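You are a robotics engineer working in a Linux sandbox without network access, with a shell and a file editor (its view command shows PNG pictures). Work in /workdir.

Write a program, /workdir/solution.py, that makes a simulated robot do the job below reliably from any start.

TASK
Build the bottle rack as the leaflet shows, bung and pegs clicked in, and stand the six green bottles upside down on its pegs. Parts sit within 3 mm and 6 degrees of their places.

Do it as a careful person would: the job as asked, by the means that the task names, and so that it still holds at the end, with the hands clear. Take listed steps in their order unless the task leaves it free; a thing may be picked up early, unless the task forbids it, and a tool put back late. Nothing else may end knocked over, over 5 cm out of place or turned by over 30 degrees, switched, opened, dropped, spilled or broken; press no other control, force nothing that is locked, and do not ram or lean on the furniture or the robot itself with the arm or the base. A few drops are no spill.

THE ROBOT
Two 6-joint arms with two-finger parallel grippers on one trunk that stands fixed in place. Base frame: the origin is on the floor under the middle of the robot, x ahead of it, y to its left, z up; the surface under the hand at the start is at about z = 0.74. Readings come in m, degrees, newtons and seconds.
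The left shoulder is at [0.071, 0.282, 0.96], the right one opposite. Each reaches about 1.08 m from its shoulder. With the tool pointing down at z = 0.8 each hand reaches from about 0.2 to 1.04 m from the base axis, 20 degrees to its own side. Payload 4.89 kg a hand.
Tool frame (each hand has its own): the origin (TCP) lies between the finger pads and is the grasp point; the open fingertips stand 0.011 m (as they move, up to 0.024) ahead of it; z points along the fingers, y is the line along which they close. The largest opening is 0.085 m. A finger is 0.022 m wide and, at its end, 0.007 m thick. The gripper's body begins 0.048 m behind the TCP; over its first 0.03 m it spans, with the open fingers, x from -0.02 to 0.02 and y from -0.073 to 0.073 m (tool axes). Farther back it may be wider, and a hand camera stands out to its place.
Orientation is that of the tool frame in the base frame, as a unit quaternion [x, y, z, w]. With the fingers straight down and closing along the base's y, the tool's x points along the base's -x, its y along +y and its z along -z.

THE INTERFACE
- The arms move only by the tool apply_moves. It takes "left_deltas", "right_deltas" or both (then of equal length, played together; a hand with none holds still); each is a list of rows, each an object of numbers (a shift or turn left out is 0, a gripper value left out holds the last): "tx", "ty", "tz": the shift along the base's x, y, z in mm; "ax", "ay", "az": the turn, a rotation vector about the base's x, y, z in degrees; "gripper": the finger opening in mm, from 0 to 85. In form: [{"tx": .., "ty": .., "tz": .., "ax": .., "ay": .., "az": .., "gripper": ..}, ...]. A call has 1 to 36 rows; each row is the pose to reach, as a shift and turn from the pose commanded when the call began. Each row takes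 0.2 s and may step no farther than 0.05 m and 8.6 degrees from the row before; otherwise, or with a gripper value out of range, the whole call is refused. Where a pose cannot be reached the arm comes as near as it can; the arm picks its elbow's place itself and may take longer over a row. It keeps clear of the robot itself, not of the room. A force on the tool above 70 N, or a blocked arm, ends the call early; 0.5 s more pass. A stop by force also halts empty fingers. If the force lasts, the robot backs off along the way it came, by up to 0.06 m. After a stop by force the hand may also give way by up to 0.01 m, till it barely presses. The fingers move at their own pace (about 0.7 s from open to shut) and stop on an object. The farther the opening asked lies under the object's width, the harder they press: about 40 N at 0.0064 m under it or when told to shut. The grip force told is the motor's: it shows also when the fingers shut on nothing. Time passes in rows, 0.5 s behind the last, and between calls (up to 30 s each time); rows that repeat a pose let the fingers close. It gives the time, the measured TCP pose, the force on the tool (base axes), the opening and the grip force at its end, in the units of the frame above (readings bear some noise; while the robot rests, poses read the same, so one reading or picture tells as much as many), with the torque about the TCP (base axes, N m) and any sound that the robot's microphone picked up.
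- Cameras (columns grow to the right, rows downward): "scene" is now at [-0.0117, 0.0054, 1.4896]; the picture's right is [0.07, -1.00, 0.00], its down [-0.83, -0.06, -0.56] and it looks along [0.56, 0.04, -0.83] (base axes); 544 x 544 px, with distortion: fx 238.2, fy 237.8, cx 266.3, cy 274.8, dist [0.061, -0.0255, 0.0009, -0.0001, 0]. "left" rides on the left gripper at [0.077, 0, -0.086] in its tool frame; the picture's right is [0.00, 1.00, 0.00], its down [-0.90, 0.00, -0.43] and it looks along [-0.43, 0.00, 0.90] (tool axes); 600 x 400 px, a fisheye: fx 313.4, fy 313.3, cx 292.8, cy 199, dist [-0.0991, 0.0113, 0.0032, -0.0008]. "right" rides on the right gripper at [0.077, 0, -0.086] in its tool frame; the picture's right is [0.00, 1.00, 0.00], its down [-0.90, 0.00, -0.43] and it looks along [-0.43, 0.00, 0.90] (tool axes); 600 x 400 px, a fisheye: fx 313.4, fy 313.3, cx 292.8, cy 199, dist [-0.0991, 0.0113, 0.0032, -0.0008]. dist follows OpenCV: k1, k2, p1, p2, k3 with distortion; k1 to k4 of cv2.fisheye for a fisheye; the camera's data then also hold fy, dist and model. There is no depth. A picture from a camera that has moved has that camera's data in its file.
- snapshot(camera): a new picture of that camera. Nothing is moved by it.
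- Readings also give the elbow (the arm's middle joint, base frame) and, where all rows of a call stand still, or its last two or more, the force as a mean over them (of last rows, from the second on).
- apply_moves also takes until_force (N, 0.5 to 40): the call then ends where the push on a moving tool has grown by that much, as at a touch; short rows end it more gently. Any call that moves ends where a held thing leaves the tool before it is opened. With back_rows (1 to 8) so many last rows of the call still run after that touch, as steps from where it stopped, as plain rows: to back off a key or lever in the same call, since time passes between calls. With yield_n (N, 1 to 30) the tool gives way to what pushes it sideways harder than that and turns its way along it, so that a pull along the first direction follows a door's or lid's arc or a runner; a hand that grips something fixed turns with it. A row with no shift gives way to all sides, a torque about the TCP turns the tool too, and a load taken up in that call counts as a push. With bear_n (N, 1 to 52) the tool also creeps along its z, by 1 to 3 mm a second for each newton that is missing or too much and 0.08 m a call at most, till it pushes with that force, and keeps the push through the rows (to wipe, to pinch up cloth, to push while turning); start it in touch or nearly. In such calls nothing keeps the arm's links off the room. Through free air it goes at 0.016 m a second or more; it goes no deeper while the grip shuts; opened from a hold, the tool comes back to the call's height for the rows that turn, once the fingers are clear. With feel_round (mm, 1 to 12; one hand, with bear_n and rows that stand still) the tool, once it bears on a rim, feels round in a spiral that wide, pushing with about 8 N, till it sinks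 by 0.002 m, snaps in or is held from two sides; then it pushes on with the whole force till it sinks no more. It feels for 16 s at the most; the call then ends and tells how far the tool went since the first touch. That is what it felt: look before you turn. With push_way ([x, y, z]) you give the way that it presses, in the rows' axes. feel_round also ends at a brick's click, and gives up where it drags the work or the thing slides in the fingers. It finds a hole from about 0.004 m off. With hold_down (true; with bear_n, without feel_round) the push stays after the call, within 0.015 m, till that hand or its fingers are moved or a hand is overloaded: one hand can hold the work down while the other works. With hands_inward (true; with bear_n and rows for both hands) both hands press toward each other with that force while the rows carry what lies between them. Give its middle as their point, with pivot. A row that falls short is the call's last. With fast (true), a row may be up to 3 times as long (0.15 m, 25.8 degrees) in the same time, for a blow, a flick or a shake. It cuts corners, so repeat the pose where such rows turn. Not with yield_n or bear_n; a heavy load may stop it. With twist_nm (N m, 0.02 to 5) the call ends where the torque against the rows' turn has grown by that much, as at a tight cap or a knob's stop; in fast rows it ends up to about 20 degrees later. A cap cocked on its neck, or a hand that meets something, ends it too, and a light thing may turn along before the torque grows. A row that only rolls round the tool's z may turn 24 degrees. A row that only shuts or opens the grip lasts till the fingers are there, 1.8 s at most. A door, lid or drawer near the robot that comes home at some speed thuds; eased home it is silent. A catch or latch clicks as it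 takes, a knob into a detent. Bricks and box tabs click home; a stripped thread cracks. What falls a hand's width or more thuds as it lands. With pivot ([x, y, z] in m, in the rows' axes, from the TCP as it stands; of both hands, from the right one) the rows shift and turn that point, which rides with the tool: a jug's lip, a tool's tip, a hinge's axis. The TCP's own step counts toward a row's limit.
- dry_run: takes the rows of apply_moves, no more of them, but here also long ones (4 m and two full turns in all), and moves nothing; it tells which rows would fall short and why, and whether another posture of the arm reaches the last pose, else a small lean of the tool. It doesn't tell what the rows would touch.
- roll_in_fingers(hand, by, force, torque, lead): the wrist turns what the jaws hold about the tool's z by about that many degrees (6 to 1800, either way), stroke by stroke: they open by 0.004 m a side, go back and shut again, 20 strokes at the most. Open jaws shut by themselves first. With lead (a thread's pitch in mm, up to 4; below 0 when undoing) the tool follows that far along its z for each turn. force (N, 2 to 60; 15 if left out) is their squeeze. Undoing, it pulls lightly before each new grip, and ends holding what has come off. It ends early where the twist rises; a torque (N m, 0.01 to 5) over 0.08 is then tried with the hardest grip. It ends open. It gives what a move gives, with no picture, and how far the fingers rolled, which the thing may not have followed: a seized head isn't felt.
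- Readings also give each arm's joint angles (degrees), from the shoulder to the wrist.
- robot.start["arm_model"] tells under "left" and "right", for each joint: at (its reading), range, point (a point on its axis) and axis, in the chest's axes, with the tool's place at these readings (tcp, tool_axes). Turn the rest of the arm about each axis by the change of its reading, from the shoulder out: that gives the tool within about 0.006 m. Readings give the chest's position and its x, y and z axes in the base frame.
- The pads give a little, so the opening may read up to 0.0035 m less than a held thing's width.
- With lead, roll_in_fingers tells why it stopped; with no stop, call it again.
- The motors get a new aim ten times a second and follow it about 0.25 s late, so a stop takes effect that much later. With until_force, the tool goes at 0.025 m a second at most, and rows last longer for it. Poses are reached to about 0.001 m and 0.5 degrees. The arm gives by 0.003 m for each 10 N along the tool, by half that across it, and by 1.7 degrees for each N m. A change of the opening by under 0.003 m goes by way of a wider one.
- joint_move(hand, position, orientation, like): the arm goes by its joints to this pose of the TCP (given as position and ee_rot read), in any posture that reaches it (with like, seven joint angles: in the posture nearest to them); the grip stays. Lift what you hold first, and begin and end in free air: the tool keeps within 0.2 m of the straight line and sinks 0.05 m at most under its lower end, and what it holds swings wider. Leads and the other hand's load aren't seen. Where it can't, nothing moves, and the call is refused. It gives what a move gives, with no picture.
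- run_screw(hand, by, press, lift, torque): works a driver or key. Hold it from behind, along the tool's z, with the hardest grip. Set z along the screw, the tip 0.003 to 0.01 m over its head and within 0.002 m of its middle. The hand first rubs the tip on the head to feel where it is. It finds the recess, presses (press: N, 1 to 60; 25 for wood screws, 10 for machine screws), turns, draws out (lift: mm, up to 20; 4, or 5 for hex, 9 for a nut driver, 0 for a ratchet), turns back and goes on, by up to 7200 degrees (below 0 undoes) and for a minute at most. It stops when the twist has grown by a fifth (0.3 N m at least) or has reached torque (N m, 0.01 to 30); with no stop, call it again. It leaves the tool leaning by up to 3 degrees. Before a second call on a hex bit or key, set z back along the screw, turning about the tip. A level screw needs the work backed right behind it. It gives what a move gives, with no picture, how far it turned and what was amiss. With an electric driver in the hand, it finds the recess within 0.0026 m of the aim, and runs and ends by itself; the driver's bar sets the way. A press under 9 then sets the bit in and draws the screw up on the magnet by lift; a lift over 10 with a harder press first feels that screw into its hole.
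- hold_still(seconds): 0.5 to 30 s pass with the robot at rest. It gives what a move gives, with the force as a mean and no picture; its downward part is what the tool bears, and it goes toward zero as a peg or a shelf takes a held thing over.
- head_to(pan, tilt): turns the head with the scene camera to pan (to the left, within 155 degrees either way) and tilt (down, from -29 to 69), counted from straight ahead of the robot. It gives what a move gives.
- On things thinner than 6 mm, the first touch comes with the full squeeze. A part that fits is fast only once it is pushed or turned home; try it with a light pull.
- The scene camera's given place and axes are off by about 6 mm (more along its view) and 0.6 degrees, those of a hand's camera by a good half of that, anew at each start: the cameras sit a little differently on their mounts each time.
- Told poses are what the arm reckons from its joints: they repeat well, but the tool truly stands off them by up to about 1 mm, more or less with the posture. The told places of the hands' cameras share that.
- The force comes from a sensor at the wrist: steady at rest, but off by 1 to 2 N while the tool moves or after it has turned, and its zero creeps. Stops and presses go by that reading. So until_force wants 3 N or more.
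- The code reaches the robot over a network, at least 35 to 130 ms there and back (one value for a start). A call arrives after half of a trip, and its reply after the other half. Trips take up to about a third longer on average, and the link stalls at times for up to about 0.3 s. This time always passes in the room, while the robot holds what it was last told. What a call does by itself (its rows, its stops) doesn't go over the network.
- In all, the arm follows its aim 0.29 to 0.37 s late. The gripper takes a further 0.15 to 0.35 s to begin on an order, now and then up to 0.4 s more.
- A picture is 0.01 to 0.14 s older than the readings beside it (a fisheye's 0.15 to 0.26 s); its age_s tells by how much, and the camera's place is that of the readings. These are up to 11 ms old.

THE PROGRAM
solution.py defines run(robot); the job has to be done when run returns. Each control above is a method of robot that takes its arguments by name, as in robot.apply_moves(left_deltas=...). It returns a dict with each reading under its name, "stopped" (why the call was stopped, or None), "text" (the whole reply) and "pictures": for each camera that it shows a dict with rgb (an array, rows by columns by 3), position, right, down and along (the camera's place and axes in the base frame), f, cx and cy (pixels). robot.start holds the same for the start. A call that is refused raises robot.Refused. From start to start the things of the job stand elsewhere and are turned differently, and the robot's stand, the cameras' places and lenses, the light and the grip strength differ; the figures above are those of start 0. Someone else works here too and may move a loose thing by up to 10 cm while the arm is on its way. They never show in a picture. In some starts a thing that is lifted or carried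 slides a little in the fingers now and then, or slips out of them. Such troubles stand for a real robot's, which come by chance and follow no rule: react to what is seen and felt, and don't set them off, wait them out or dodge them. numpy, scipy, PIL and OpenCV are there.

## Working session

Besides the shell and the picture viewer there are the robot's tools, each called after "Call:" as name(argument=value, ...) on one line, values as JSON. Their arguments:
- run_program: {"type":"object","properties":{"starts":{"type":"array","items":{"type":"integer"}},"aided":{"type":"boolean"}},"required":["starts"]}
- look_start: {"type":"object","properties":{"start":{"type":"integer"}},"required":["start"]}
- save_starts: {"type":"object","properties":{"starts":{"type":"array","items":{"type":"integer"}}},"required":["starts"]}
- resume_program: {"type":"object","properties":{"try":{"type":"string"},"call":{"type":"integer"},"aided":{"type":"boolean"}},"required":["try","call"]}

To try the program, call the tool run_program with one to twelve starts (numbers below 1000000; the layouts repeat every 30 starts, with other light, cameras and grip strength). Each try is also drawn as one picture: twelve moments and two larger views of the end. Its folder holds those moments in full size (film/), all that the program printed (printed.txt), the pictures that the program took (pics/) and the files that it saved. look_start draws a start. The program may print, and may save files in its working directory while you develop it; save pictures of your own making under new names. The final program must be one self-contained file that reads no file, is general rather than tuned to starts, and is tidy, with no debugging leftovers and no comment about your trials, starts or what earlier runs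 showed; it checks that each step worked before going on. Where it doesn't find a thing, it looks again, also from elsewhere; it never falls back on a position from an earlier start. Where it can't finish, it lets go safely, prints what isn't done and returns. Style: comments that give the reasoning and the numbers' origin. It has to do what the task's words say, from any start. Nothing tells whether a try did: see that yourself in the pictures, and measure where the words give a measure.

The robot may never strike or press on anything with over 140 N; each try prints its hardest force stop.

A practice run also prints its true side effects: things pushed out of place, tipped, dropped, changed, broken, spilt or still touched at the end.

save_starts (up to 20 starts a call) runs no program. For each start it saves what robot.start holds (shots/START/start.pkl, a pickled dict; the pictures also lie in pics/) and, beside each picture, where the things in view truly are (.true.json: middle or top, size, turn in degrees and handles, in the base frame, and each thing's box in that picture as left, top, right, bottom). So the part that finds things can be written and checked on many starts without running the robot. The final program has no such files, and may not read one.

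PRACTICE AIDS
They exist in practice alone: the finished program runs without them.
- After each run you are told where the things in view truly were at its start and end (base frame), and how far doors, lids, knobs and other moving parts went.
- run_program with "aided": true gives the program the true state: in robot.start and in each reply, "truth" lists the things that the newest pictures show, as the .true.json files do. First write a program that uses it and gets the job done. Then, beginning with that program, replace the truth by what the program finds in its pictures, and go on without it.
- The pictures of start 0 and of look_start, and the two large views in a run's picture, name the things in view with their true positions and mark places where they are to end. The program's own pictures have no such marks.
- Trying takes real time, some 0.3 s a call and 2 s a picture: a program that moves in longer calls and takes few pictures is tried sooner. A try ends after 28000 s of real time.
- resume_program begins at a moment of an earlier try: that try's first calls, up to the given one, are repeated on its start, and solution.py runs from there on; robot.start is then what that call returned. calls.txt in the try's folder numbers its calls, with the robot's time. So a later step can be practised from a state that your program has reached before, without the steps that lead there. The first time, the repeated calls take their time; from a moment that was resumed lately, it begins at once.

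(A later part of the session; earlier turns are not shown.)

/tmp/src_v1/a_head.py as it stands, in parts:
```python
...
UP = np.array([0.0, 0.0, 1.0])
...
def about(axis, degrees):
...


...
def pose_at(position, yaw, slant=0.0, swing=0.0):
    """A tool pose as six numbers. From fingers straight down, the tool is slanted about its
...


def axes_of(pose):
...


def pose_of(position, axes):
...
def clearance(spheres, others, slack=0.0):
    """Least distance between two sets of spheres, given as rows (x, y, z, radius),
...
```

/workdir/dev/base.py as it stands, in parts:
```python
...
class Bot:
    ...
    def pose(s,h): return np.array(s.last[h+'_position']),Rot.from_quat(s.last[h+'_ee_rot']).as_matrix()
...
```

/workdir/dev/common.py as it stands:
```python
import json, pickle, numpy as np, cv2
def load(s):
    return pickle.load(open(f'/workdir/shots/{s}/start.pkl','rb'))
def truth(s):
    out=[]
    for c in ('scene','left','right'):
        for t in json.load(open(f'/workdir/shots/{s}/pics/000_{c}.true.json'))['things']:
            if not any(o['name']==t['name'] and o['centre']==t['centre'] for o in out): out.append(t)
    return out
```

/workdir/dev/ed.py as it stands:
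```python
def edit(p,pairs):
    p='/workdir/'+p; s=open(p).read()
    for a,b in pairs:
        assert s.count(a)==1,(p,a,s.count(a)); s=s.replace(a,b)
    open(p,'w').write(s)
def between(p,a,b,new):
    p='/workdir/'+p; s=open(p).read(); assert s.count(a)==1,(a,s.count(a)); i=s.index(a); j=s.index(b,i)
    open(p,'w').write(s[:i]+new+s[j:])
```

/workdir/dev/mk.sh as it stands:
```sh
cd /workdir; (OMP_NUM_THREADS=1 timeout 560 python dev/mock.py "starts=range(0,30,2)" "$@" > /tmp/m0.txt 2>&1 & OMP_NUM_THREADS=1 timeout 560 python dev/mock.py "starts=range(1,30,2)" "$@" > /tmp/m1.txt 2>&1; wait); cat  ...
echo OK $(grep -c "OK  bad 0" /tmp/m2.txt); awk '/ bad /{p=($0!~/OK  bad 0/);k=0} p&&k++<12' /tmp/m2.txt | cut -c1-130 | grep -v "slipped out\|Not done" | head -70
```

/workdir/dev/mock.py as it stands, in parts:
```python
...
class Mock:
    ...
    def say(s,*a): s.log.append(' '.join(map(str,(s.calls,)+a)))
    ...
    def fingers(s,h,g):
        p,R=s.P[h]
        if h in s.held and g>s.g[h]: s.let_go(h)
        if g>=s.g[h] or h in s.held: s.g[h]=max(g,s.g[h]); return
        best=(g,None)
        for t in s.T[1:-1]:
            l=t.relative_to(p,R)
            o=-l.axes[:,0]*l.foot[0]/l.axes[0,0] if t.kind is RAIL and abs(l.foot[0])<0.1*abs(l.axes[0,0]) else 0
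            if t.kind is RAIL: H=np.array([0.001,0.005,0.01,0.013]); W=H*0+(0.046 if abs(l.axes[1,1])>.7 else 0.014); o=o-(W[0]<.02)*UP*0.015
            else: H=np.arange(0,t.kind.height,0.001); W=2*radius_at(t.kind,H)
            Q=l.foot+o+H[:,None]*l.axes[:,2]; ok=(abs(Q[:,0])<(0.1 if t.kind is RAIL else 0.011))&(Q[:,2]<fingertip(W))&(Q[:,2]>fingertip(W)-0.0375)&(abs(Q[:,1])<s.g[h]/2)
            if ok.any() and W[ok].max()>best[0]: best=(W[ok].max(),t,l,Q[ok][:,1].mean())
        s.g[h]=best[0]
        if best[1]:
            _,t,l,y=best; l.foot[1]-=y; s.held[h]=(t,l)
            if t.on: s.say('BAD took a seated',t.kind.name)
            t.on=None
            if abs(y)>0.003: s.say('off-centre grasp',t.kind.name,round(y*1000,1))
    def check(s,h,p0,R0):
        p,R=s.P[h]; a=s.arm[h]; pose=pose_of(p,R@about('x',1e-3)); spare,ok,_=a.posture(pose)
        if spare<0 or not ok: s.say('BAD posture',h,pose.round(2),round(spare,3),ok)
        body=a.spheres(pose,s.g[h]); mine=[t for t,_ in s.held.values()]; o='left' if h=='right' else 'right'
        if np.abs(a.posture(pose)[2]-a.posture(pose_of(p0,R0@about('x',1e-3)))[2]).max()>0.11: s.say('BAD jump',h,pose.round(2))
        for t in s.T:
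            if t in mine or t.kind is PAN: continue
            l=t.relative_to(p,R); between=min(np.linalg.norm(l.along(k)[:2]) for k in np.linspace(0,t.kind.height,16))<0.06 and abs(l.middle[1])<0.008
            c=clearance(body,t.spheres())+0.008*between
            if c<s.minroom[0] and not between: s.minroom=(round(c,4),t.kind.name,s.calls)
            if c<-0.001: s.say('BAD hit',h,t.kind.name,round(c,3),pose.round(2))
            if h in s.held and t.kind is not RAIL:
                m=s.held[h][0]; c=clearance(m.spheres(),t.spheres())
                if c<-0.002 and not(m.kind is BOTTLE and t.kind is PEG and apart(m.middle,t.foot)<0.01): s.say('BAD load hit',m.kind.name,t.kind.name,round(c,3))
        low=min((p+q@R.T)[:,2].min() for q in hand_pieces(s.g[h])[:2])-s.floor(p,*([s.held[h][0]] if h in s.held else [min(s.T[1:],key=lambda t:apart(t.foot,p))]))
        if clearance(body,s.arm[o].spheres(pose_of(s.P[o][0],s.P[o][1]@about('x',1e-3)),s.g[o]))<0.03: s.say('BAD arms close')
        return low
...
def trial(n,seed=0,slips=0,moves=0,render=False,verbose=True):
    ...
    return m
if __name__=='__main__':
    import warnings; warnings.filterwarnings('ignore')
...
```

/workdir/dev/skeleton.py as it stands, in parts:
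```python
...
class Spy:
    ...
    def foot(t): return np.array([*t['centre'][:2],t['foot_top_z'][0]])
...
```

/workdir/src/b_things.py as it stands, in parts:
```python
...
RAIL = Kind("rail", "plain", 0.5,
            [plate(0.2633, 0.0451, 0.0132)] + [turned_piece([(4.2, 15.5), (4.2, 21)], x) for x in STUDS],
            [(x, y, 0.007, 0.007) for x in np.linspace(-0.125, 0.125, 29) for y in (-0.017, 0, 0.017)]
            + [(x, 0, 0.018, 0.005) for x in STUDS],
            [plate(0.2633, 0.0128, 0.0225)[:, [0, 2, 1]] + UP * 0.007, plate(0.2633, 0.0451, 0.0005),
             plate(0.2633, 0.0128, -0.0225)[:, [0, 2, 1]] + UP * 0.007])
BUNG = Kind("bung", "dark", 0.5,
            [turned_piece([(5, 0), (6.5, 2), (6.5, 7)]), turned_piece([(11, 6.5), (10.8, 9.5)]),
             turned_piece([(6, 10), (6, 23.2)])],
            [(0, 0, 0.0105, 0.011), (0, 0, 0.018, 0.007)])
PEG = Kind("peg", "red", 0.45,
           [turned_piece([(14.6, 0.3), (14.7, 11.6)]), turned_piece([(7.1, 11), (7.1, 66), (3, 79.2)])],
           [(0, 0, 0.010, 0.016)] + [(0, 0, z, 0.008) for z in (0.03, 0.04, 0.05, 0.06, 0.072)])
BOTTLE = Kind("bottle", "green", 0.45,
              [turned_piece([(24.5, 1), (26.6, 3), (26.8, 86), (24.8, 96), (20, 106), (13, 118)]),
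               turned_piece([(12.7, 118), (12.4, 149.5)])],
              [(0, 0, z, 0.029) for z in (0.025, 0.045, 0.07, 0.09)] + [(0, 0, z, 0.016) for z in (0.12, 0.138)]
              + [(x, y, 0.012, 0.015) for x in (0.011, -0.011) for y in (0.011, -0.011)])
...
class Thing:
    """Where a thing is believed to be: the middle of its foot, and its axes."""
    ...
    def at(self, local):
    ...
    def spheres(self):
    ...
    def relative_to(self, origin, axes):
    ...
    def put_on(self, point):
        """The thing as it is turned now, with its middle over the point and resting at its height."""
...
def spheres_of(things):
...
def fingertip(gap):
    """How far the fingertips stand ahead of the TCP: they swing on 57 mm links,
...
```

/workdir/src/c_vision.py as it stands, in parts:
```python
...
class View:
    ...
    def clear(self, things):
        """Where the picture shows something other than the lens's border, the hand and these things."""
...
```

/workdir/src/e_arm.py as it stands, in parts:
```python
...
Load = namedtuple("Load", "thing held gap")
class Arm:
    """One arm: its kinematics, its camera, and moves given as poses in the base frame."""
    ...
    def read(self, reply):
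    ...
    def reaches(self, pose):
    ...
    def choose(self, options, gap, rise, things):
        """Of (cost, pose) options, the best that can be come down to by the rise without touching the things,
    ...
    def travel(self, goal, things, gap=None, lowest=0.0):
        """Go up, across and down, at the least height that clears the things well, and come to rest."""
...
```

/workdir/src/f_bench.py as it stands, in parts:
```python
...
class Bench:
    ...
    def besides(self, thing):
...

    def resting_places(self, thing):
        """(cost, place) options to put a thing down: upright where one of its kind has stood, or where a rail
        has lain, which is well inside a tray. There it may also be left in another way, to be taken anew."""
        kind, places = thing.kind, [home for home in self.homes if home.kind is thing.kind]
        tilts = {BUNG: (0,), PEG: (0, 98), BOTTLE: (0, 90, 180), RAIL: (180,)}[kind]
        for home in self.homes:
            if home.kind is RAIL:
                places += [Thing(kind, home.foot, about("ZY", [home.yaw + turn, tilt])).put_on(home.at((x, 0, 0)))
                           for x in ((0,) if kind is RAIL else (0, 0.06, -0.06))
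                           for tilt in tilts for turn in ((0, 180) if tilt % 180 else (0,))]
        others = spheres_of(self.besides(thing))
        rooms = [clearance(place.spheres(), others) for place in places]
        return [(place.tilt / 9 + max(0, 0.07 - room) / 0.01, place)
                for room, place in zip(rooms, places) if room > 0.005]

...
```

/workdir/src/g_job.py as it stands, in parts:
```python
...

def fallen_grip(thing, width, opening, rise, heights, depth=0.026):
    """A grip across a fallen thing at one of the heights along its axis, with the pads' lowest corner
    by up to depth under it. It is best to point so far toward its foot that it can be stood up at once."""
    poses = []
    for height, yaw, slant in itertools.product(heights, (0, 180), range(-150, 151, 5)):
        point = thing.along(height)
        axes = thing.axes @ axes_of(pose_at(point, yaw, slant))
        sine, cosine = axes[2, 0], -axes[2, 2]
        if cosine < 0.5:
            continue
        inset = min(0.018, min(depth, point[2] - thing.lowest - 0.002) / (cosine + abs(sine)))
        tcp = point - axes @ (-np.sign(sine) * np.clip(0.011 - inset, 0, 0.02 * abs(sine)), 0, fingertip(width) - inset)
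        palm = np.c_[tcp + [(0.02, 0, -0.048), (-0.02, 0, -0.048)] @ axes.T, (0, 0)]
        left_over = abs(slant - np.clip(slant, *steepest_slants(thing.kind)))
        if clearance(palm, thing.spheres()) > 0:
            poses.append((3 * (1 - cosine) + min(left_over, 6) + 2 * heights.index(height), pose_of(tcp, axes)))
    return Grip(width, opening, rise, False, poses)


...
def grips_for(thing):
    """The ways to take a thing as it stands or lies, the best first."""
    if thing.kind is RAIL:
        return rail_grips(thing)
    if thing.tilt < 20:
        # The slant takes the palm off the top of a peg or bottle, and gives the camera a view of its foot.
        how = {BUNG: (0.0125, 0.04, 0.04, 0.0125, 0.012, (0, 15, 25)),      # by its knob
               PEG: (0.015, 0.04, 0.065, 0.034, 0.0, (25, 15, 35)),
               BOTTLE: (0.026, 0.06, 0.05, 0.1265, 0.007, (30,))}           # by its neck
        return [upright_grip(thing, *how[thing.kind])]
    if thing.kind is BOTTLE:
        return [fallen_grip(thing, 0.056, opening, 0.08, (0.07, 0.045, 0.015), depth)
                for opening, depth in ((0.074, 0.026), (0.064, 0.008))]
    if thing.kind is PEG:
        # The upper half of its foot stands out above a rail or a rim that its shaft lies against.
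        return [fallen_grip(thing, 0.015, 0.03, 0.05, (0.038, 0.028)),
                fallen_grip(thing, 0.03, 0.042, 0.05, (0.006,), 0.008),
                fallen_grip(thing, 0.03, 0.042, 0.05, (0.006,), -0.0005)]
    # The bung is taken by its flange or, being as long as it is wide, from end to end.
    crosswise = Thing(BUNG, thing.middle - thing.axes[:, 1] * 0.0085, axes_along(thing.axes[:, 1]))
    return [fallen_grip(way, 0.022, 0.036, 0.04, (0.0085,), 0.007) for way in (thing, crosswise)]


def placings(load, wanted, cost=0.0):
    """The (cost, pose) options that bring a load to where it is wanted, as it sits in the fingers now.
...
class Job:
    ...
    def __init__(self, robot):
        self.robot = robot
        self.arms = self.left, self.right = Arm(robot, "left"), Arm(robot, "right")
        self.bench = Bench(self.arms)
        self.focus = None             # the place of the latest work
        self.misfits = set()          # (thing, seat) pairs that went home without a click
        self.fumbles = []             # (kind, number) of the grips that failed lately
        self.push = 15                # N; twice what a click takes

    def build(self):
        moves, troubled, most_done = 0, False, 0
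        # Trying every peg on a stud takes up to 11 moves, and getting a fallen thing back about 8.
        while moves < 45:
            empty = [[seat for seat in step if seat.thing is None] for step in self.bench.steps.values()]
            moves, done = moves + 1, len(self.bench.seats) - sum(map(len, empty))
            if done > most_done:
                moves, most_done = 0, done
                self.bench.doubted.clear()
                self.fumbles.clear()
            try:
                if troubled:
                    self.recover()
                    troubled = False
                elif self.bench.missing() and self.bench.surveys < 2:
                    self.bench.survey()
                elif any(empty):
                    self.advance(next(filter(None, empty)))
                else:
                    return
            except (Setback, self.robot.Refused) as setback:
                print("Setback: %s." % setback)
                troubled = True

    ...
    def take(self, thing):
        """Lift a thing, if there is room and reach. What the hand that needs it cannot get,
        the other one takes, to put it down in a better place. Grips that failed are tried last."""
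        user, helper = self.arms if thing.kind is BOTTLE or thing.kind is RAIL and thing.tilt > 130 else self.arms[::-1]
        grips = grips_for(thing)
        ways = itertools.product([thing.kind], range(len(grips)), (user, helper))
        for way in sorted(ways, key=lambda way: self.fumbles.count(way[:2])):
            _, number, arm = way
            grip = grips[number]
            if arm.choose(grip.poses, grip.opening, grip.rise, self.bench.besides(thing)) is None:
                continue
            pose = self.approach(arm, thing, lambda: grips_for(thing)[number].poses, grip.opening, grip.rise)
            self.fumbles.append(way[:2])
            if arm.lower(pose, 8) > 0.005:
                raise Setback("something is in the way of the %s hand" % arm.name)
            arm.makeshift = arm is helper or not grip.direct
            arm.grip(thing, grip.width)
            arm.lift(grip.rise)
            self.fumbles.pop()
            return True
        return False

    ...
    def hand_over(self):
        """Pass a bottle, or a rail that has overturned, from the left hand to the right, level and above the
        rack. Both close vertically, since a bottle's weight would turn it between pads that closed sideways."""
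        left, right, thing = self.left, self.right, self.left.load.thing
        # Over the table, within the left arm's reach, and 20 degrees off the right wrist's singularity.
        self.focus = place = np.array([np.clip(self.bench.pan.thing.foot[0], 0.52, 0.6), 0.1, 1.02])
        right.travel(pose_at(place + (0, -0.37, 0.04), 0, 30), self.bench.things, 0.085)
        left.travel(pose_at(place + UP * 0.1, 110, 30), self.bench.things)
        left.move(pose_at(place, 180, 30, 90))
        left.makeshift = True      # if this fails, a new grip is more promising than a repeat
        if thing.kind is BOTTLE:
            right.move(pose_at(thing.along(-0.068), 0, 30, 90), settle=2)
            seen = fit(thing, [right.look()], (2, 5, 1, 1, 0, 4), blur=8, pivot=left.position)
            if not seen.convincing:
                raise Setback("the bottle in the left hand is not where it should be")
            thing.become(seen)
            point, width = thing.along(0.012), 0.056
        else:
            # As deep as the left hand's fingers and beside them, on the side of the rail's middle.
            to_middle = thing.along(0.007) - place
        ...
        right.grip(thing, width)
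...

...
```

```bash
cd /workdir && python - <<'EOF'
exec(open('/workdir/dev/ed.py').read())
edit('src/g_job.py',[("min(left_over, 6)","min(left_over, 15)"),
('''        right.travel(pose_at(place + (0, -0.37, 0.04), 0, 30), self.bench.things, 0.085)
        left.travel(pose_at(place + UP * 0.1, 110, 30), self.bench.things)
''','''        left.travel(pose_at(place + UP * 0.1, 110, 30), self.bench.things)
        right.travel(pose_at(place + (0, -0.37, 0.04), 0, 30), self.bench.things, 0.085)
''')])
edit('dev/mock.py',[("else 0.011))&(Q[:,2]<fingertip(W))","else 0.013))&(Q[:,2]<fingertip(W)+0.002)")])
EOF
awk '/ bad /{p=($0~/FAIL/);k=0} p&&k++<5' /tmp/m1.txt | cut -c1-130;  sh dev/mk.sh slips=2 seed=1
```

```text
OK 20
0 1 FAIL bad 0 time 503 calls 335 pics 72 cpu 19 minroom 0.008 bung 53
      82 EVENT slip peg drop 0.039 -> [ 0.76 -0.3   0.76] tilt 98 yaw -87
      100 let go peg drop 0.000 -> [ 0.68 -0.22  0.76] tilt 98 yaw 180
      111 let go peg drop 0.000 -> [ 0.68 -0.22  0.76] tilt 98 yaw -180
      122 let go peg drop 0.000 -> [ 0.68 -0.22  0.76] tilt 98 yaw -180
      133 let go peg drop 0.000 -> [ 0.68 -0.22  0.76] tilt 98 yaw -180
      144 let go peg drop 0.000 -> [ 0.68 -0.23  0.76] tilt 98 yaw -180
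      155 let go peg drop 0.000 -> [ 0.68 -0.23  0.76] tilt 98 yaw -180
      166 let go peg drop 0.000 -> [ 0.68 -0.22  0.76] tilt 98 yaw -180
      172 EVENT slip peg drop 0.038 -> [ 0.72 -0.17  0.76] tilt 98 yaw 150
8 1 FAIL bad 0 time 537 calls 350 pics 77 cpu 18 minroom 0.0153 bung 53
      108 let go peg drop 0.000 -> [ 0.68 -0.2   0.78] tilt 0 yaw 99
      115 EVENT slip peg drop 0.110 -> [ 0.96 -0.25  0.75] tilt 98 yaw -180
      133 let go peg drop 0.000 -> [ 0.8  -0.28  0.76] tilt 98 yaw 180
      138 >> Setback: the right hand missed a peg.
      140 let go peg drop 0.000 -> [ 0.8  -0.28  0.76] tilt 98 yaw 180
      156 let go peg drop 0.000 -> [ 0.8  -0.27  0.76] tilt 98 yaw 180
      165 EVENT slip peg drop 0.003 -> [ 0.77 -0.22  0.76] tilt 98 yaw -105
      183 let go peg drop 0.000 -> [ 0.8  -0.28  0.76] tilt 98 yaw 0
      194 let go peg drop 0.000 -> [ 0.8  -0.27  0.76] tilt 98 yaw 0
16 1 OK  bad 2 time 732 calls 369 pics 75 cpu 18 minroom 0.017 rail 28
      108 let go peg drop 0.000 -> [ 0.6  -0.2   0.78] tilt 0 yaw 85
      124 let go peg drop 0.000 -> [ 0.47 -0.2   0.78] tilt 0 yaw -114
      162 EVENT slip peg drop 0.026 -> [ 0.47 -0.2   0.78] tilt 0 yaw -114
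      274 EVENT slip bottle drop 0.201 -> [0.47 0.24 0.77] tilt 90 yaw 34
      293 let go bottle drop -0.000 -> [0.46 0.31 0.82] tilt 0 yaw 20
      295 BAD posture left [ 0.46  0.31  0.89 14.   46.   -0.  ] 0.644 False
22 1 FAIL bad 0 time 486 calls 328 pics 69 cpu 19 minroom 0.0019 peg 88
      77 EVENT slip peg drop 0.013 -> [ 0.69 -0.41  0.76] tilt 98 yaw -66
      95 let go peg drop 0.000 -> [ 0.68 -0.32  0.76] tilt 98 yaw 0
      106 let go peg drop 0.000 -> [ 0.68 -0.32  0.76] tilt 98 yaw 0
      117 let go peg drop 0.000 -> [ 0.68 -0.32  0.76] tilt 98 yaw 0
      128 let go peg drop 0.000 -> [ 0.68 -0.32  0.76] tilt 98 yaw 0
      139 let go peg drop 0.000 -> [ 0.67 -0.32  0.76] tilt 98 yaw 0
      150 let go peg drop 0.000 -> [ 0.68 -0.32  0.76] tilt 98 yaw 0
      161 let go peg drop 0.000 -> [ 0.68 -0.33  0.76] tilt 98 yaw 0
      172 let go peg drop 0.000 -> [ 0.68 -0.32  0.76] tilt 98 yaw 0
      183 let go peg drop 0.000 -> [ 0.68 -0.32  0.76] tilt 98 yaw 0
1 1 FAIL bad 0 time 644 calls 413 pics 88 cpu 27 minroom 0.0048 rail 17
      103 let go peg drop 0.000 -> [ 0.69 -0.25  0.78] tilt 0 yaw 46
      119 let go peg drop 0.000 -> [ 0.57 -0.32  0.78] tilt 0 yaw 111
      159 EVENT slip peg drop 0.121 -> [ 0.45 -0.15  0.75] tilt 98 yaw 148
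      171 >> Setback: the right hand missed a peg.
      173 let go peg drop 0.000 -> [ 0.45 -0.15  0.75] tilt 98 yaw 148
      189 let go peg drop 0.000 -> [ 0.57 -0.32  0.76] tilt 98 yaw 0
      200 let go peg drop -0.000 -> [ 0.57 -0.32  0.76] tilt 98 yaw 0
      211 let go peg drop 0.000 -> [ 0.57 -0.32  0.76] tilt 98 yaw 0
      222 let go peg drop 0.000 -> [ 0.57 -0.32  0.76] tilt 98 yaw 0
      233 let go peg drop 0.000 -> [ 0.57 -0.32  0.76] tilt 98 yaw 0
9 1 FAIL bad 0 time 584 calls 374 pics 80 cpu 26 minroom 0.0039 rail 144
      108 let go peg drop 0.000 -> [ 0.59 -0.15  0.78] tilt 0 yaw -109
      133 EVENT slip peg drop 0.032 -> [0.44 0.1  0.76] tilt 98 yaw -77
      145 >> Setback: the right hand missed a peg.
      147 let go peg drop 0.000 -> [0.44 0.1  0.76] tilt 98 yaw -77
      163 let go peg drop 0.000 -> [ 0.59 -0.15  0.76] tilt 98 yaw 0
      174 let go peg drop 0.000 -> [ 0.59 -0.15  0.76] tilt 98 yaw 0
      185 let go peg drop 0.000 -> [ 0.59 -0.15  0.76] tilt 98 yaw 0
      196 let go peg drop 0.000 -> [ 0.59 -0.15  0.76] tilt 98 yaw 0
      207 let go peg drop 0.000 -> [ 0.59 -0.15  0.76] tilt 98 yaw 0
      218 let go peg drop 0.000 -> [ 0.59 -0.15  0.76] tilt 98 yaw 0
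11 1 OK  bad 4 time 706 calls 363 pics 74 cpu 16 minroom 0.0176 rail 28
      113 let go peg drop 0.000 -> [ 0.59 -0.22  0.78] tilt 0 yaw 54
      219 EVENT slip bottle drop 0.039 -> [0.46 0.35 0.77] tilt 90 yaw 158
      238 let go bottle drop 0.000 -> [ 0.47 -0.22  0.77] tilt 90 yaw 136
      249 let go bottle drop 0.000 -> [ 0.47 -0.22  0.82] tilt 0 yaw 50
      251 BAD arms close
      255 EVENT slip bottle drop 0.050 -> [ 0.47 -0.22  0.82] tilt 0 yaw 50
17 1 OK  bad 2 time 746 calls 367 pics 73 cpu 19 minroom 0.0174 rail 28
      223 EVENT slip bottle drop 0.051 -> [0.52 0.47 0.77] tilt 90 yaw -45
      242 let go bottle drop 0.000 -> [ 0.57 -0.22  0.77] tilt 90 yaw -102
```

```bash
cd /workdir && cat > /tmp/t.py <<'EOF'
exec(open('/workdir/dev/mock.py').read().split("if __name__")[0])
import warnings; warnings.filterwarnings('ignore')
m=Mock(0); a=m.arm['right']
for kind,tilt in((PEG,98),(BOTTLE,90),(BUNG,57),(BUNG,110)):
  t=Thing(kind,np.zeros(3),about('ZY',[180,tilt])).put_on((0.68,-0.22,0.74))
  g=grips_for(t)[0]
  for c,p in sorted(g.poses,key=lambda o:o[0])[:8]:
    body=a.spheres(p,g.opening); bulk=body[body[:,3]>0.01]; h=bulk[:,2]-bulk[:,3]-0.74
    print(kind.name,round(c,1),p.round(3),a.reaches(p),'low %.3f'%h.min(),h.argmin())
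EOF
python /tmp/t.py
```

```text
peg 0.6 [ 0.67 -0.22  0.77 -0.   38.    0.  ] True low 0.033 7
peg 0.8 [ 0.67 -0.22  0.77 -0.   43.    0.  ] True low 0.024 0
peg 1.0 [  0.67  -0.22   0.77 180.   -48.     0.  ] False low 0.029 7
peg 1.0 [ 0.67 -0.22  0.77 -0.   48.    0.  ] True low 0.012 0
peg 1.2 [  0.67  -0.22   0.77 180.   -53.     0.  ] False low 0.026 7
peg 1.2 [ 0.67 -0.22  0.77 -0.   53.    0.  ] True low -0.000 0
peg 1.4 [  0.67  -0.22   0.76 180.   -58.     0.  ] False low 0.003 15
peg 1.4 [ 0.67 -0.22  0.76 -0.   58.    0.  ] True low -0.013 0
bottle 0.2 [ 0.68 -0.22  0.77 -0.   20.    0.  ] True low 0.046 7
bottle 0.3 [ 0.68 -0.22  0.77 -0.   25.    0.  ] True low 0.045 7
bottle 0.4 [  0.68  -0.22   0.77 180.   -30.     0.  ] False low 0.044 7
bottle 0.4 [ 0.68 -0.22  0.77 -0.   30.    0.  ] True low 0.044 7
bottle 0.5 [  0.68  -0.22   0.77 180.   -35.     0.  ] False low 0.042 7
bottle 0.5 [ 0.68 -0.22  0.77 -0.   35.    0.  ] True low 0.042 7
bottle 0.7 [  0.68  -0.22   0.77 180.   -40.     0.  ] False low 0.040 7
bottle 0.7 [ 0.68 -0.22  0.77 -0.   40.    0.  ] True low 0.032 0
bung 0.0 [ 0.68 -0.22  0.77 -0.    7.    0.  ] True low 0.040 7
bung 0.1 [ 0.68 -0.22  0.77 -0.   12.    0.  ] True low 0.040 7
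bung 0.1 [  0.68  -0.22   0.77 180.   -17.     0.  ] False low 0.040 7
bung 0.1 [ 0.68 -0.22  0.77 -0.   17.    0.  ] True low 0.040 7
bung 0.2 [  0.68  -0.22   0.77 180.   -22.     0.  ] False low 0.040 7
bung 0.2 [ 0.68 -0.22  0.77 -0.   22.    0.  ] True low 0.040 7
bung 0.3 [  0.68  -0.22   0.77 180.   -27.     0.  ] False low 0.039 7
bung 0.3 [ 0.68 -0.22  0.77 -0.   27.    0.  ] True low 0.039 7
bung 1.5 [ 0.67 -0.22  0.77 -0.   60.    0.  ] True low -0.016 0
bung 6.3 [ 0.67 -0.22  0.77 -0.   55.    0.  ] True low -0.004 0
bung 11.1 [ 0.67 -0.22  0.77 -0.   50.    0.  ] True low 0.009 0
bung 11.5 [  0.67  -0.22   0.77 180.   -60.     0.  ] False low -0.006 15
bung 15.0 [  0.68  -0.22   0.77 180.    -0.     0.  ] False low 0.040 7
bung 15.0 [ 0.68 -0.22  0.77 -0.   -0.    0.  ] True low 0.040 7
bung 15.0 [  0.68  -0.22   0.77 180.    -5.     0.  ] False low 0.040 7
bung 15.0 [  0.68  -0.22   0.77 180.     5.     0.  ] False low 0.040 7
```

```bash
cd /workdir && cat > /tmp/t.py <<'EOF'
exec(open('/workdir/dev/mock.py').read().split("if __name__")[0])
import warnings; warnings.filterwarnings('ignore')
m=Mock(0); a=m.arm['right']
for kind,tilt in((PEG,98),(BOTTLE,90),(BUNG,57)):
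  t=Thing(kind,np.zeros(3),about('ZY',[180,tilt])).put_on((0.68,-0.22,0.74))
  g=grips_for(t)[0]
  for c,p in sorted(g.poses,key=lambda o:o[0])[:3]:
    load=Load(t,t.relative_to(p[:3],axes_of(p)),g.width)
    O=list(placings(load,Thing(kind,(0.68,-0.22,0.744))))
    print(kind.name,p[3:],len(O),O[0][1].round(3) if O else '',a.choose(O,g.width+.018,0.04,[]))
EOF
python /tmp/t.py
```

```text
peg [-0. 38.  0.] 36 [  0.66  -0.22   0.79 180.   -60.     0.  ] [  0.7   -0.22   0.79 -10.   -60.     0.  ]
peg [-0. 43.  0.] 36 [  0.66  -0.22   0.79 180.   -55.     0.  ] [  0.7   -0.22   0.79  10.   -55.     0.  ]
peg [180. -48.   0.] 36 [ 0.66 -0.22  0.79  0.   50.    0.  ] [ 0.66 -0.22  0.79 10.   50.    0.  ]
bottle [-0. 20.  0.] 36 [  0.68  -0.22   0.81 180.   -70.     0.  ] [  0.68  -0.22   0.81 -20.   -70.     0.  ]
bottle [-0. 25.  0.] 36 [  0.68  -0.22   0.81 180.   -65.     0.  ] [  0.68  -0.22   0.81 -10.   -65.     0.  ]
bottle [180. -30.   0.] 36 [ 0.68 -0.22  0.81  0.   60.    0.  ] [ 0.68 -0.22  0.81 10.   60.    0.  ]
bung [-0.  7.  0.] 36 [  0.67  -0.22   0.76 180.   -50.     0.  ] [  0.69  -0.22   0.76  10.   -50.     0.  ]
bung [-0. 12.  0.] 36 [  0.66  -0.22   0.76 180.   -45.     0.  ] [  0.7   -0.22   0.76  10.   -45.     0.  ]
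bung [180. -17.   0.] 36 [ 0.66 -0.22  0.76  0.   40.    0.  ] [ 0.66 -0.22  0.76 10.   40.    0.  ]
```

```bash
cd /workdir && cat > /tmp/t.py <<'EOF'
exec(open('/workdir/dev/mock.py').read().split("if __name__")[0])
import warnings; warnings.filterwarnings('ignore')
old=Arm.choose
def choose(s,o,*a):
    o=list(o); r=old(s,o,*a)
    if int(sys.argv[3])<s.robot.calls<int(sys.argv[4]): print_(s.robot.calls,s.name,sys._getframe(1).f_code.co_name,len(o),a[:2],r if r is None else r.round(3))
    if s.robot.calls>int(sys.argv[4]): sys.exit()
    return r
Arm.choose=choose
trial(int(sys.argv[1]),int(sys.argv[2]),2)
EOF
python /tmp/t.py 22 1 80 108
```

```text
81 right inspect 30 (0.085, 0) [ 0.6  -0.41  0.98  1.03  0.    0.  ]
83 right inspect 30 (0.085, 0) [ 0.64 -0.48  0.98 61.03  0.    0.  ]
85 right take 46 (0.042, 0.05) [  0.7   -0.43   0.78 -66.13  43.     0.  ]
85 right approach 46 (0.042, 0.05) [  0.7   -0.43   0.78 -66.13  43.     0.  ]
90 right approach 300 (np.float64(0.048), 0.04) [ 0.7  -0.32  0.78  0.   43.    0.  ]
96 right take 46 (0.042, 0.05) [ 0.7  -0.32  0.78 -0.   38.    0.  ]
96 right approach 46 (0.042, 0.05) [ 0.7  -0.32  0.78 -0.   38.    0.  ]
101 right approach 300 (np.float64(0.048), 0.04) [ 0.7  -0.32  0.78  0.   38.    0.  ]
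107 right take 46 (0.042, 0.05) [ 0.7  -0.32  0.78 -0.   38.    0.  ]
107 right approach 46 (0.042, 0.05) [ 0.7  -0.32  0.78 -0.   38.    0.  ]
```

```bash
cd /workdir && python - <<'EOF'
exec(open('/workdir/dev/ed.py').read())
edit('src/g_job.py',[
('''def fallen_grip(thing, width, opening, rise, heights, depth=0.026):
    """A grip across a fallen thing at one of the heights along its axis, with the pads' lowest corner
    by up to depth under it. It is best to point so far toward its foot that it can be stood up at once."""''',
'''def fallen_grip(thing, width, opening, rise, heights, depth, to_stand=False):
    """A grip across a fallen thing at one of the heights along its axis, with the pads' lowest corner by
    up to depth under it. To stand it up in one go, the fingers must point far enough toward its foot."""'''),
('''        if clearance(palm, thing.spheres()) > 0:
            poses.append((3 * (1 - cosine) + min(left_over, 15) + 2 * heights.index(height), pose_of(tcp, axes)))
''','''        if clearance(palm, thing.spheres()) > 0:
            cost = abs(slant) / 15 if to_stand and left_over <= 25 * (thing.kind is BUNG) else 15 + 10 * (1 - cosine)
            poses.append((cost + 3 * heights.index(height), pose_of(tcp, axes)))
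'''),
('''        return [fallen_grip(thing, 0.056, opening, 0.08, (0.07, 0.045, 0.015), depth)
                for opening, depth in ((0.074, 0.026), (0.064, 0.008))]
''','''        return [fallen_grip(thing, 0.056, 0.074, 0.08, (0.07, 0.055), 0.026, True),
                fallen_grip(thing, 0.056, 0.064, 0.08, (0.06, 0.08, 0.04, 0.015), 0.008)]
'''),
("(0.038, 0.028)),","(0.038,), 0.01, True),"),
("(0.0085,), 0.007) for way","(0.0085,), 0.007, way is thing) for way"),
('''        ways = itertools.product([thing.kind], range(len(grips)), (user, helper))
        for way in sorted(ways, key=lambda way: self.fumbles.count(way[:2])):
            _, number, arm = way
''','''        for number, arm in itertools.product(sorted(range(len(grips)), key=self.fumbles.count), (user, helper)):
'''),
("self.fumbles.append(way[:2])","self.fumbles.append(number)"),("self.fumbles.pop()","self.fumbles.clear()"),
("                self.fumbles.clear()\n            try","            try"),
("# (kind, number) of the grips that failed lately","# numbers of the grips that have failed since one held"),
])
edit('dev/mock.py',[("s.say('BAD arms close')","s.say('BAD arms close',h,pose.round(2),s.P[o][0].round(2))")])
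EOF
sh dev/mk.sh slips=2 seed=1
```

```text
OK 24
0 1 FAIL bad 0 time 609 calls 396 pics 83 cpu 18 minroom 0.001 rail 156
      82 EVENT slip peg drop 0.039 -> [ 0.76 -0.3   0.76] tilt 98 yaw -87
      100 let go peg drop 0.000 -> [ 0.68 -0.22  0.76] tilt 98 yaw 180
      111 let go peg drop 0.000 -> [ 0.68 -0.22  0.78] tilt 0 yaw 10
      145 EVENT slip peg drop 0.107 -> [0.74 0.15 0.76] tilt 98 yaw -93
      163 let go peg drop 0.000 -> [ 0.8  -0.15  0.76] tilt 98 yaw 180
      174 let go peg drop 0.000 -> [ 0.8  -0.15  0.76] tilt 98 yaw 180
      185 let go peg drop 0.000 -> [ 0.8  -0.15  0.76] tilt 98 yaw 180
      196 let go peg drop 0.000 -> [ 0.8  -0.15  0.76] tilt 98 yaw 180
      207 let go peg drop 0.000 -> [ 0.8  -0.15  0.76] tilt 98 yaw 180
22 1 FAIL bad 0 time 505 calls 333 pics 72 cpu 16 minroom 0.0019 peg 88
      77 EVENT slip peg drop 0.013 -> [ 0.69 -0.41  0.76] tilt 98 yaw -66
      95 let go peg drop 0.000 -> [ 0.68 -0.32  0.76] tilt 98 yaw 0
      106 let go peg drop 0.000 -> [ 0.68 -0.32  0.78] tilt 0 yaw 180
      115 EVENT slip peg drop 0.013 -> [0.75 0.03 0.76] tilt 98 yaw -103
      133 let go peg drop 0.000 -> [ 0.8  -0.32  0.76] tilt 98 yaw -180
      144 let go peg drop 0.000 -> [ 0.8  -0.32  0.76] tilt 98 yaw -180
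      155 let go peg drop 0.000 -> [ 0.8  -0.32  0.76] tilt 98 yaw -180
      166 let go peg drop 0.000 -> [ 0.8  -0.32  0.76] tilt 98 yaw -180
      177 let go peg drop 0.000 -> [ 0.8  -0.33  0.76] tilt 98 yaw -180
13 1 OK  bad 1 time 691 calls 349 pics 69 cpu 17 minroom 0.0139 rail 53
      30 EVENT slip rail drop 0.050 -> [ 0.53 -0.28  0.76] tilt 180 yaw -4
      49 let go rail drop 0.000 -> [ 0.54 -0.3   0.76] tilt 180 yaw 0
      60 BAD arms close right [  0.55   0.06   1.02 -30.     0.    90.  ] [0.59 0.1  1.02]
      70 let go rail drop 0.000 -> [ 0.54 -0.3   0.75] tilt 0 yaw 180
      95 EVENT slip rail drop 0.055 -> [ 0.53 -0.32  0.75] tilt 0 yaw 15
19 1 OK  bad 1 time 685 calls 340 pics 66 cpu 17 minroom 0.0159 bung 35
      49 EVENT slip rail drop 0.078 -> [ 0.78 -0.38  0.75] tilt 160 yaw -18
      68 BAD arms close right [  0.56   0.06   1.02 -30.     0.    90.  ] [0.6  0.1  1.02]
      78 let go rail drop 0.000 -> [ 0.8  -0.43  0.75] tilt 0 yaw 165
      144 let go peg drop 0.000 -> [ 0.66 -0.12  0.78] tilt 0 yaw 142
21 1 OK  bad 1 time 609 calls 303 pics 61 cpu 15 minroom 0.0175 rail 28
      100 EVENT slip peg drop 0.079 -> [ 0.43 -0.2   0.76] tilt 98 yaw -122
      118 let go peg drop 0.000 -> [ 0.53 -0.27  0.78] tilt 0 yaw 10
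      281 BAD posture left [ 0.45  0.42  0.9  20.   30.   -0.  ] 0.637 False
27 1 FAIL bad 0 time 599 calls 390 pics 81 cpu 16 minroom 0.0175 rail 28
      103 let go peg drop 0.000 -> [ 0.8  -0.25  0.78] tilt 0 yaw 170
      119 let go peg drop 0.000 -> [ 0.68 -0.32  0.78] tilt 0 yaw -80
      139 EVENT slip peg drop 0.013 -> [ 0.63 -0.01  0.75] tilt 98 yaw 125
      157 let go peg drop 0.000 -> [ 0.8  -0.25  0.76] tilt 98 yaw 180
      168 let go peg drop 0.000 -> [ 0.8  -0.25  0.76] tilt 98 yaw 180
      179 let go peg drop 0.000 -> [ 0.8  -0.25  0.76] tilt 98 yaw 180
      190 let go peg drop 0.000 -> [ 0.8  -0.25  0.76] tilt 98 yaw 180
      201 let go peg drop 0.000 -> [ 0.8  -0.25  0.76] tilt 98 yaw 180
      212 let go peg drop 0.000 -> [ 0.8  -0.25  0.76] tilt 98 yaw 180
      223 let go peg drop 0.000 -> [ 0.8  -0.25  0.76] tilt 98 yaw 180
```

```bash
cd /workdir && cat > /tmp/t.py <<'EOF'
exec(open('/workdir/dev/mock.py').read().split("if __name__")[0])
import warnings; warnings.filterwarnings('ignore')
m=Mock(0)
for kind,tilt,h in((PEG,98,'right'),(BOTTLE,90,'left'),(BOTTLE,90,'right')):
  a=m.arm[h]; print(kind.name,h,'headings 0..330')
  for y in(-0.15,-0.37):
    row=[]
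    for x in(0.45,0.55,0.65,0.74,0.8):
      s=''
      for hd in range(0,360,30):
        t=Thing(kind,np.zeros(3),about('ZY',[hd,tilt])).put_on((x,y,0.744)); g=grips_for(t)[0]
        p=a.choose([o for o in g.poses if o[0]<15],g.opening,g.rise,[])
        if p is None: s+='.'; continue
        load=Load(t,t.relative_to(p[:3],axes_of(p)),g.width)
        s+='g' if a.choose(list(placings(load,Thing(kind,(x,y,0.744)))),g.width+.018,0.04,[]) is None else '#'
      row.append('%.2f %s'%(x,s))
    print('  ',y,*row)
EOF
python /tmp/t.py
```

```text
peg right headings 0..330
   -0.15 0.45 ############ 0.55 ############ 0.65 ############ 0.74 ..########## 0.80 ...#########
   -0.37 0.45 #####...#### 0.55 ############ 0.65 ############ 0.74 ############ 0.80 .###########
bottle left headings 0..330
   -0.15 0.45 ############ 0.55 ############ 0.65 ###########. 0.74 ..#######... 0.80 ...#####....
   -0.37 0.45 .#######.... 0.55 ..#####..... 0.65 ...####..... 0.74 ....##...... 0.80 ............
bottle right headings 0..330
   -0.15 0.45 ############ 0.55 ############ 0.65 ############ 0.74 ############ 0.80 ############
   -0.37 0.45 ############ 0.55 ############ 0.65 ############ 0.74 ############ 0.80 ############
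```

```bash
cd /workdir && cat > dev/dbg.py <<'EOF'
exec(open('/workdir/dev/mock.py').read().split("if __name__")[0])
import warnings; warnings.filterwarnings('ignore')
old=Arm.choose
def choose(s,o,*a):
    o=list(o); r=old(s,o,*a)
    if int(sys.argv[3])<s.robot.calls<int(sys.argv[4]): print_(s.robot.calls,s.name,sys._getframe(1).f_code.co_name,len(o),a[:2],r if r is None else r.round(3))
    if s.robot.calls>int(sys.argv[4]): sys.exit()
    return r
Arm.choose=choose
trial(int(sys.argv[1]),int(sys.argv[2]),*map(int,sys.argv[5:]))
EOF
python dev/dbg.py 27 1 150 176 2
```

```text
152 right approach 8 (np.float64(0.048), 0.04) [  0.76  -0.25   0.78  -0.   -18.     0.  ]
158 right take 46 (0.03, 0.05) [ 0.79 -0.25  0.77  0.   -3.    0.  ]
158 right approach 46 (0.03, 0.05) [ 0.79 -0.25  0.77  0.   -3.    0.  ]
163 right approach 8 (np.float64(0.033), 0.04) [ 0.79 -0.25  0.77  0.   -3.    0.  ]
169 right take 46 (0.03, 0.05) [ 0.79 -0.25  0.77  0.   -3.    0.  ]
169 right approach 46 (0.03, 0.05) [ 0.79 -0.25  0.77  0.   -3.    0.  ]
174 right approach 8 (np.float64(0.033), 0.04) [ 0.79 -0.25  0.77  0.   -3.    0.  ]
```

```bash
cd /workdir && python - <<'EOF'
exec(open('/workdir/dev/ed.py').read())
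between('src/f_bench.py','    def resting_places(','        others = spheres_of(self.besides(thing))','''    def resting_places(self, thing):
        """(cost, place) options to put a thing down: upright where one of its kind has stood, or where the rails
        have lain, which is well inside a tray. There it may also be left in another way, to be taken anew."""
        kind, places = thing.kind, [home for home in self.homes if home.kind is thing.kind]
        spots = [[home.at((x, 0, 0)) for x in (0, 0.06, -0.06)] for home in self.homes if home.kind is RAIL]
        if kind is RAIL:
            places += [Thing(RAIL, home.foot, home.axes @ about("x", 180)).put_on(home.foot) for home in places]
        elif spots:
            # Lying, it points to the middle of the arms' reach, as the hand that stands it up leans that way.
            places += [Thing(kind, spot, about("ZY", [180 * (spot[0] > 0.6) + turn, tilt])).put_on(spot)
                       for spot in (np.mean(spots, 0) if kind is BOTTLE else np.vstack(spots))
                       for tilt in {BUNG: (0,), PEG: (0, 98), BOTTLE: (0, 90, 180)}[kind]
                       for turn in ((30, -30) if tilt % 180 else (0,))]
''')
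edit('dev/mock.py',[("s.g[o]))<0.03:","s.g[o]))<(0.01 if abs(pose[5])>80 else 0.03):")])
EOF
sh dev/mk.sh slips=3 seed=2
```

```text
OK 26
20 2 OK  bad 2 time 829 calls 415 pics 84 cpu 21 minroom 0.0149 rail 167
      103 let go peg drop 0.000 -> [ 0.74 -0.32  0.78] tilt 0 yaw 10
      119 let go peg drop 0.000 -> [ 0.54 -0.12  0.78] tilt 0 yaw 102
      150 EVENT slip peg drop 0.013 -> [ 0.61 -0.06  0.75] tilt 98 yaw 95
      168 let go peg drop 0.000 -> [ 0.54 -0.12  0.78] tilt 0 yaw -160
      322 EVENT slip bottle drop 0.051 -> [0.64 0.45 0.77] tilt 90 yaw 167
      341 let go bottle drop 0.000 -> [ 0.62 -0.28  0.77] tilt 90 yaw -10
      352 let go bottle drop 0.000 -> [ 0.62 -0.29  0.82] tilt 0 yaw 30
      354 BAD arms close left [   0.62   -0.29    0.93 -150.    -55.     -0.  ] [ 0.42 -0.5   1.11]
      369 EVENT slip bottle drop 0.219 -> [ 0.54 -0.    0.77] tilt 90 yaw -108
24 2 OK  bad 7 time 775 calls 392 pics 80 cpu 20 minroom 0.0147 bottle 252
      288 EVENT slip bottle drop 0.013 -> [0.51 0.42 0.77] tilt 90 yaw 157
      307 let go bottle drop 0.000 -> [ 0.58 -0.33  0.77] tilt 90 yaw -178
      318 let go bottle drop 0.000 -> [ 0.58 -0.33  0.77] tilt 90 yaw 23
      329 let go bottle drop 0.000 -> [ 0.58 -0.33  0.77] tilt 90 yaw -21
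      340 let go bottle drop 0.000 -> [ 0.58 -0.33  0.77] tilt 90 yaw -33
      347 EVENT slip bottle drop 0.040 -> [ 0.62 -0.28  0.77] tilt 90 yaw -148
      366 let go bottle drop 0.000 -> [ 0.58 -0.33  0.82] tilt 0 yaw 30
      368 BAD arms close left [   0.58   -0.33    0.9  -150.    -55.     -0.  ] [ 0.42 -0.5   1.11]
26 2 FAIL bad 104 time 1081 calls 479 pics 129 cpu 43 minroom -0.0193 bottle 477
      101 let go peg drop 0.000 -> [ 0.79 -0.3   0.78] tilt 0 yaw -7
      126 EVENT slip peg drop 0.013 -> [0.73 0.01 0.76] tilt 98 yaw 113
      144 let go peg drop 0.000 -> [ 0.68 -0.38  0.76] tilt 98 yaw 30
      155 let go peg drop 0.000 -> [ 0.68 -0.37  0.78] tilt 0 yaw 170
      291 EVENT slip bottle drop 0.014 -> [0.93 0.29 0.77] tilt 90 yaw -45
      305 >> Setback: the left hand has no room or no reach.
      310 BAD arms close right [ 0.71  0.26  1.08  3.71 30.   -0.  ] [0.73 0.4  1.11]
      314 >> Setback: the left hand has no room or no reach.
15 2 OK  bad 3 time 652 calls 331 pics 67 cpu 18 minroom -0.002 leaflet 107
      107 BAD hit right leaflet -0.001 [ 0.99 -0.21  0.86 80.   35.   -0.  ]
      121 EVENT slip peg drop 0.050 -> [0.65 0.03 0.76] tilt 98 yaw -14
      139 let go peg drop 0.000 -> [ 0.62 -0.2   0.76] tilt 98 yaw 30
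      150 let go peg drop 0.000 -> [ 0.62 -0.2   0.78] tilt 0 yaw -170
```

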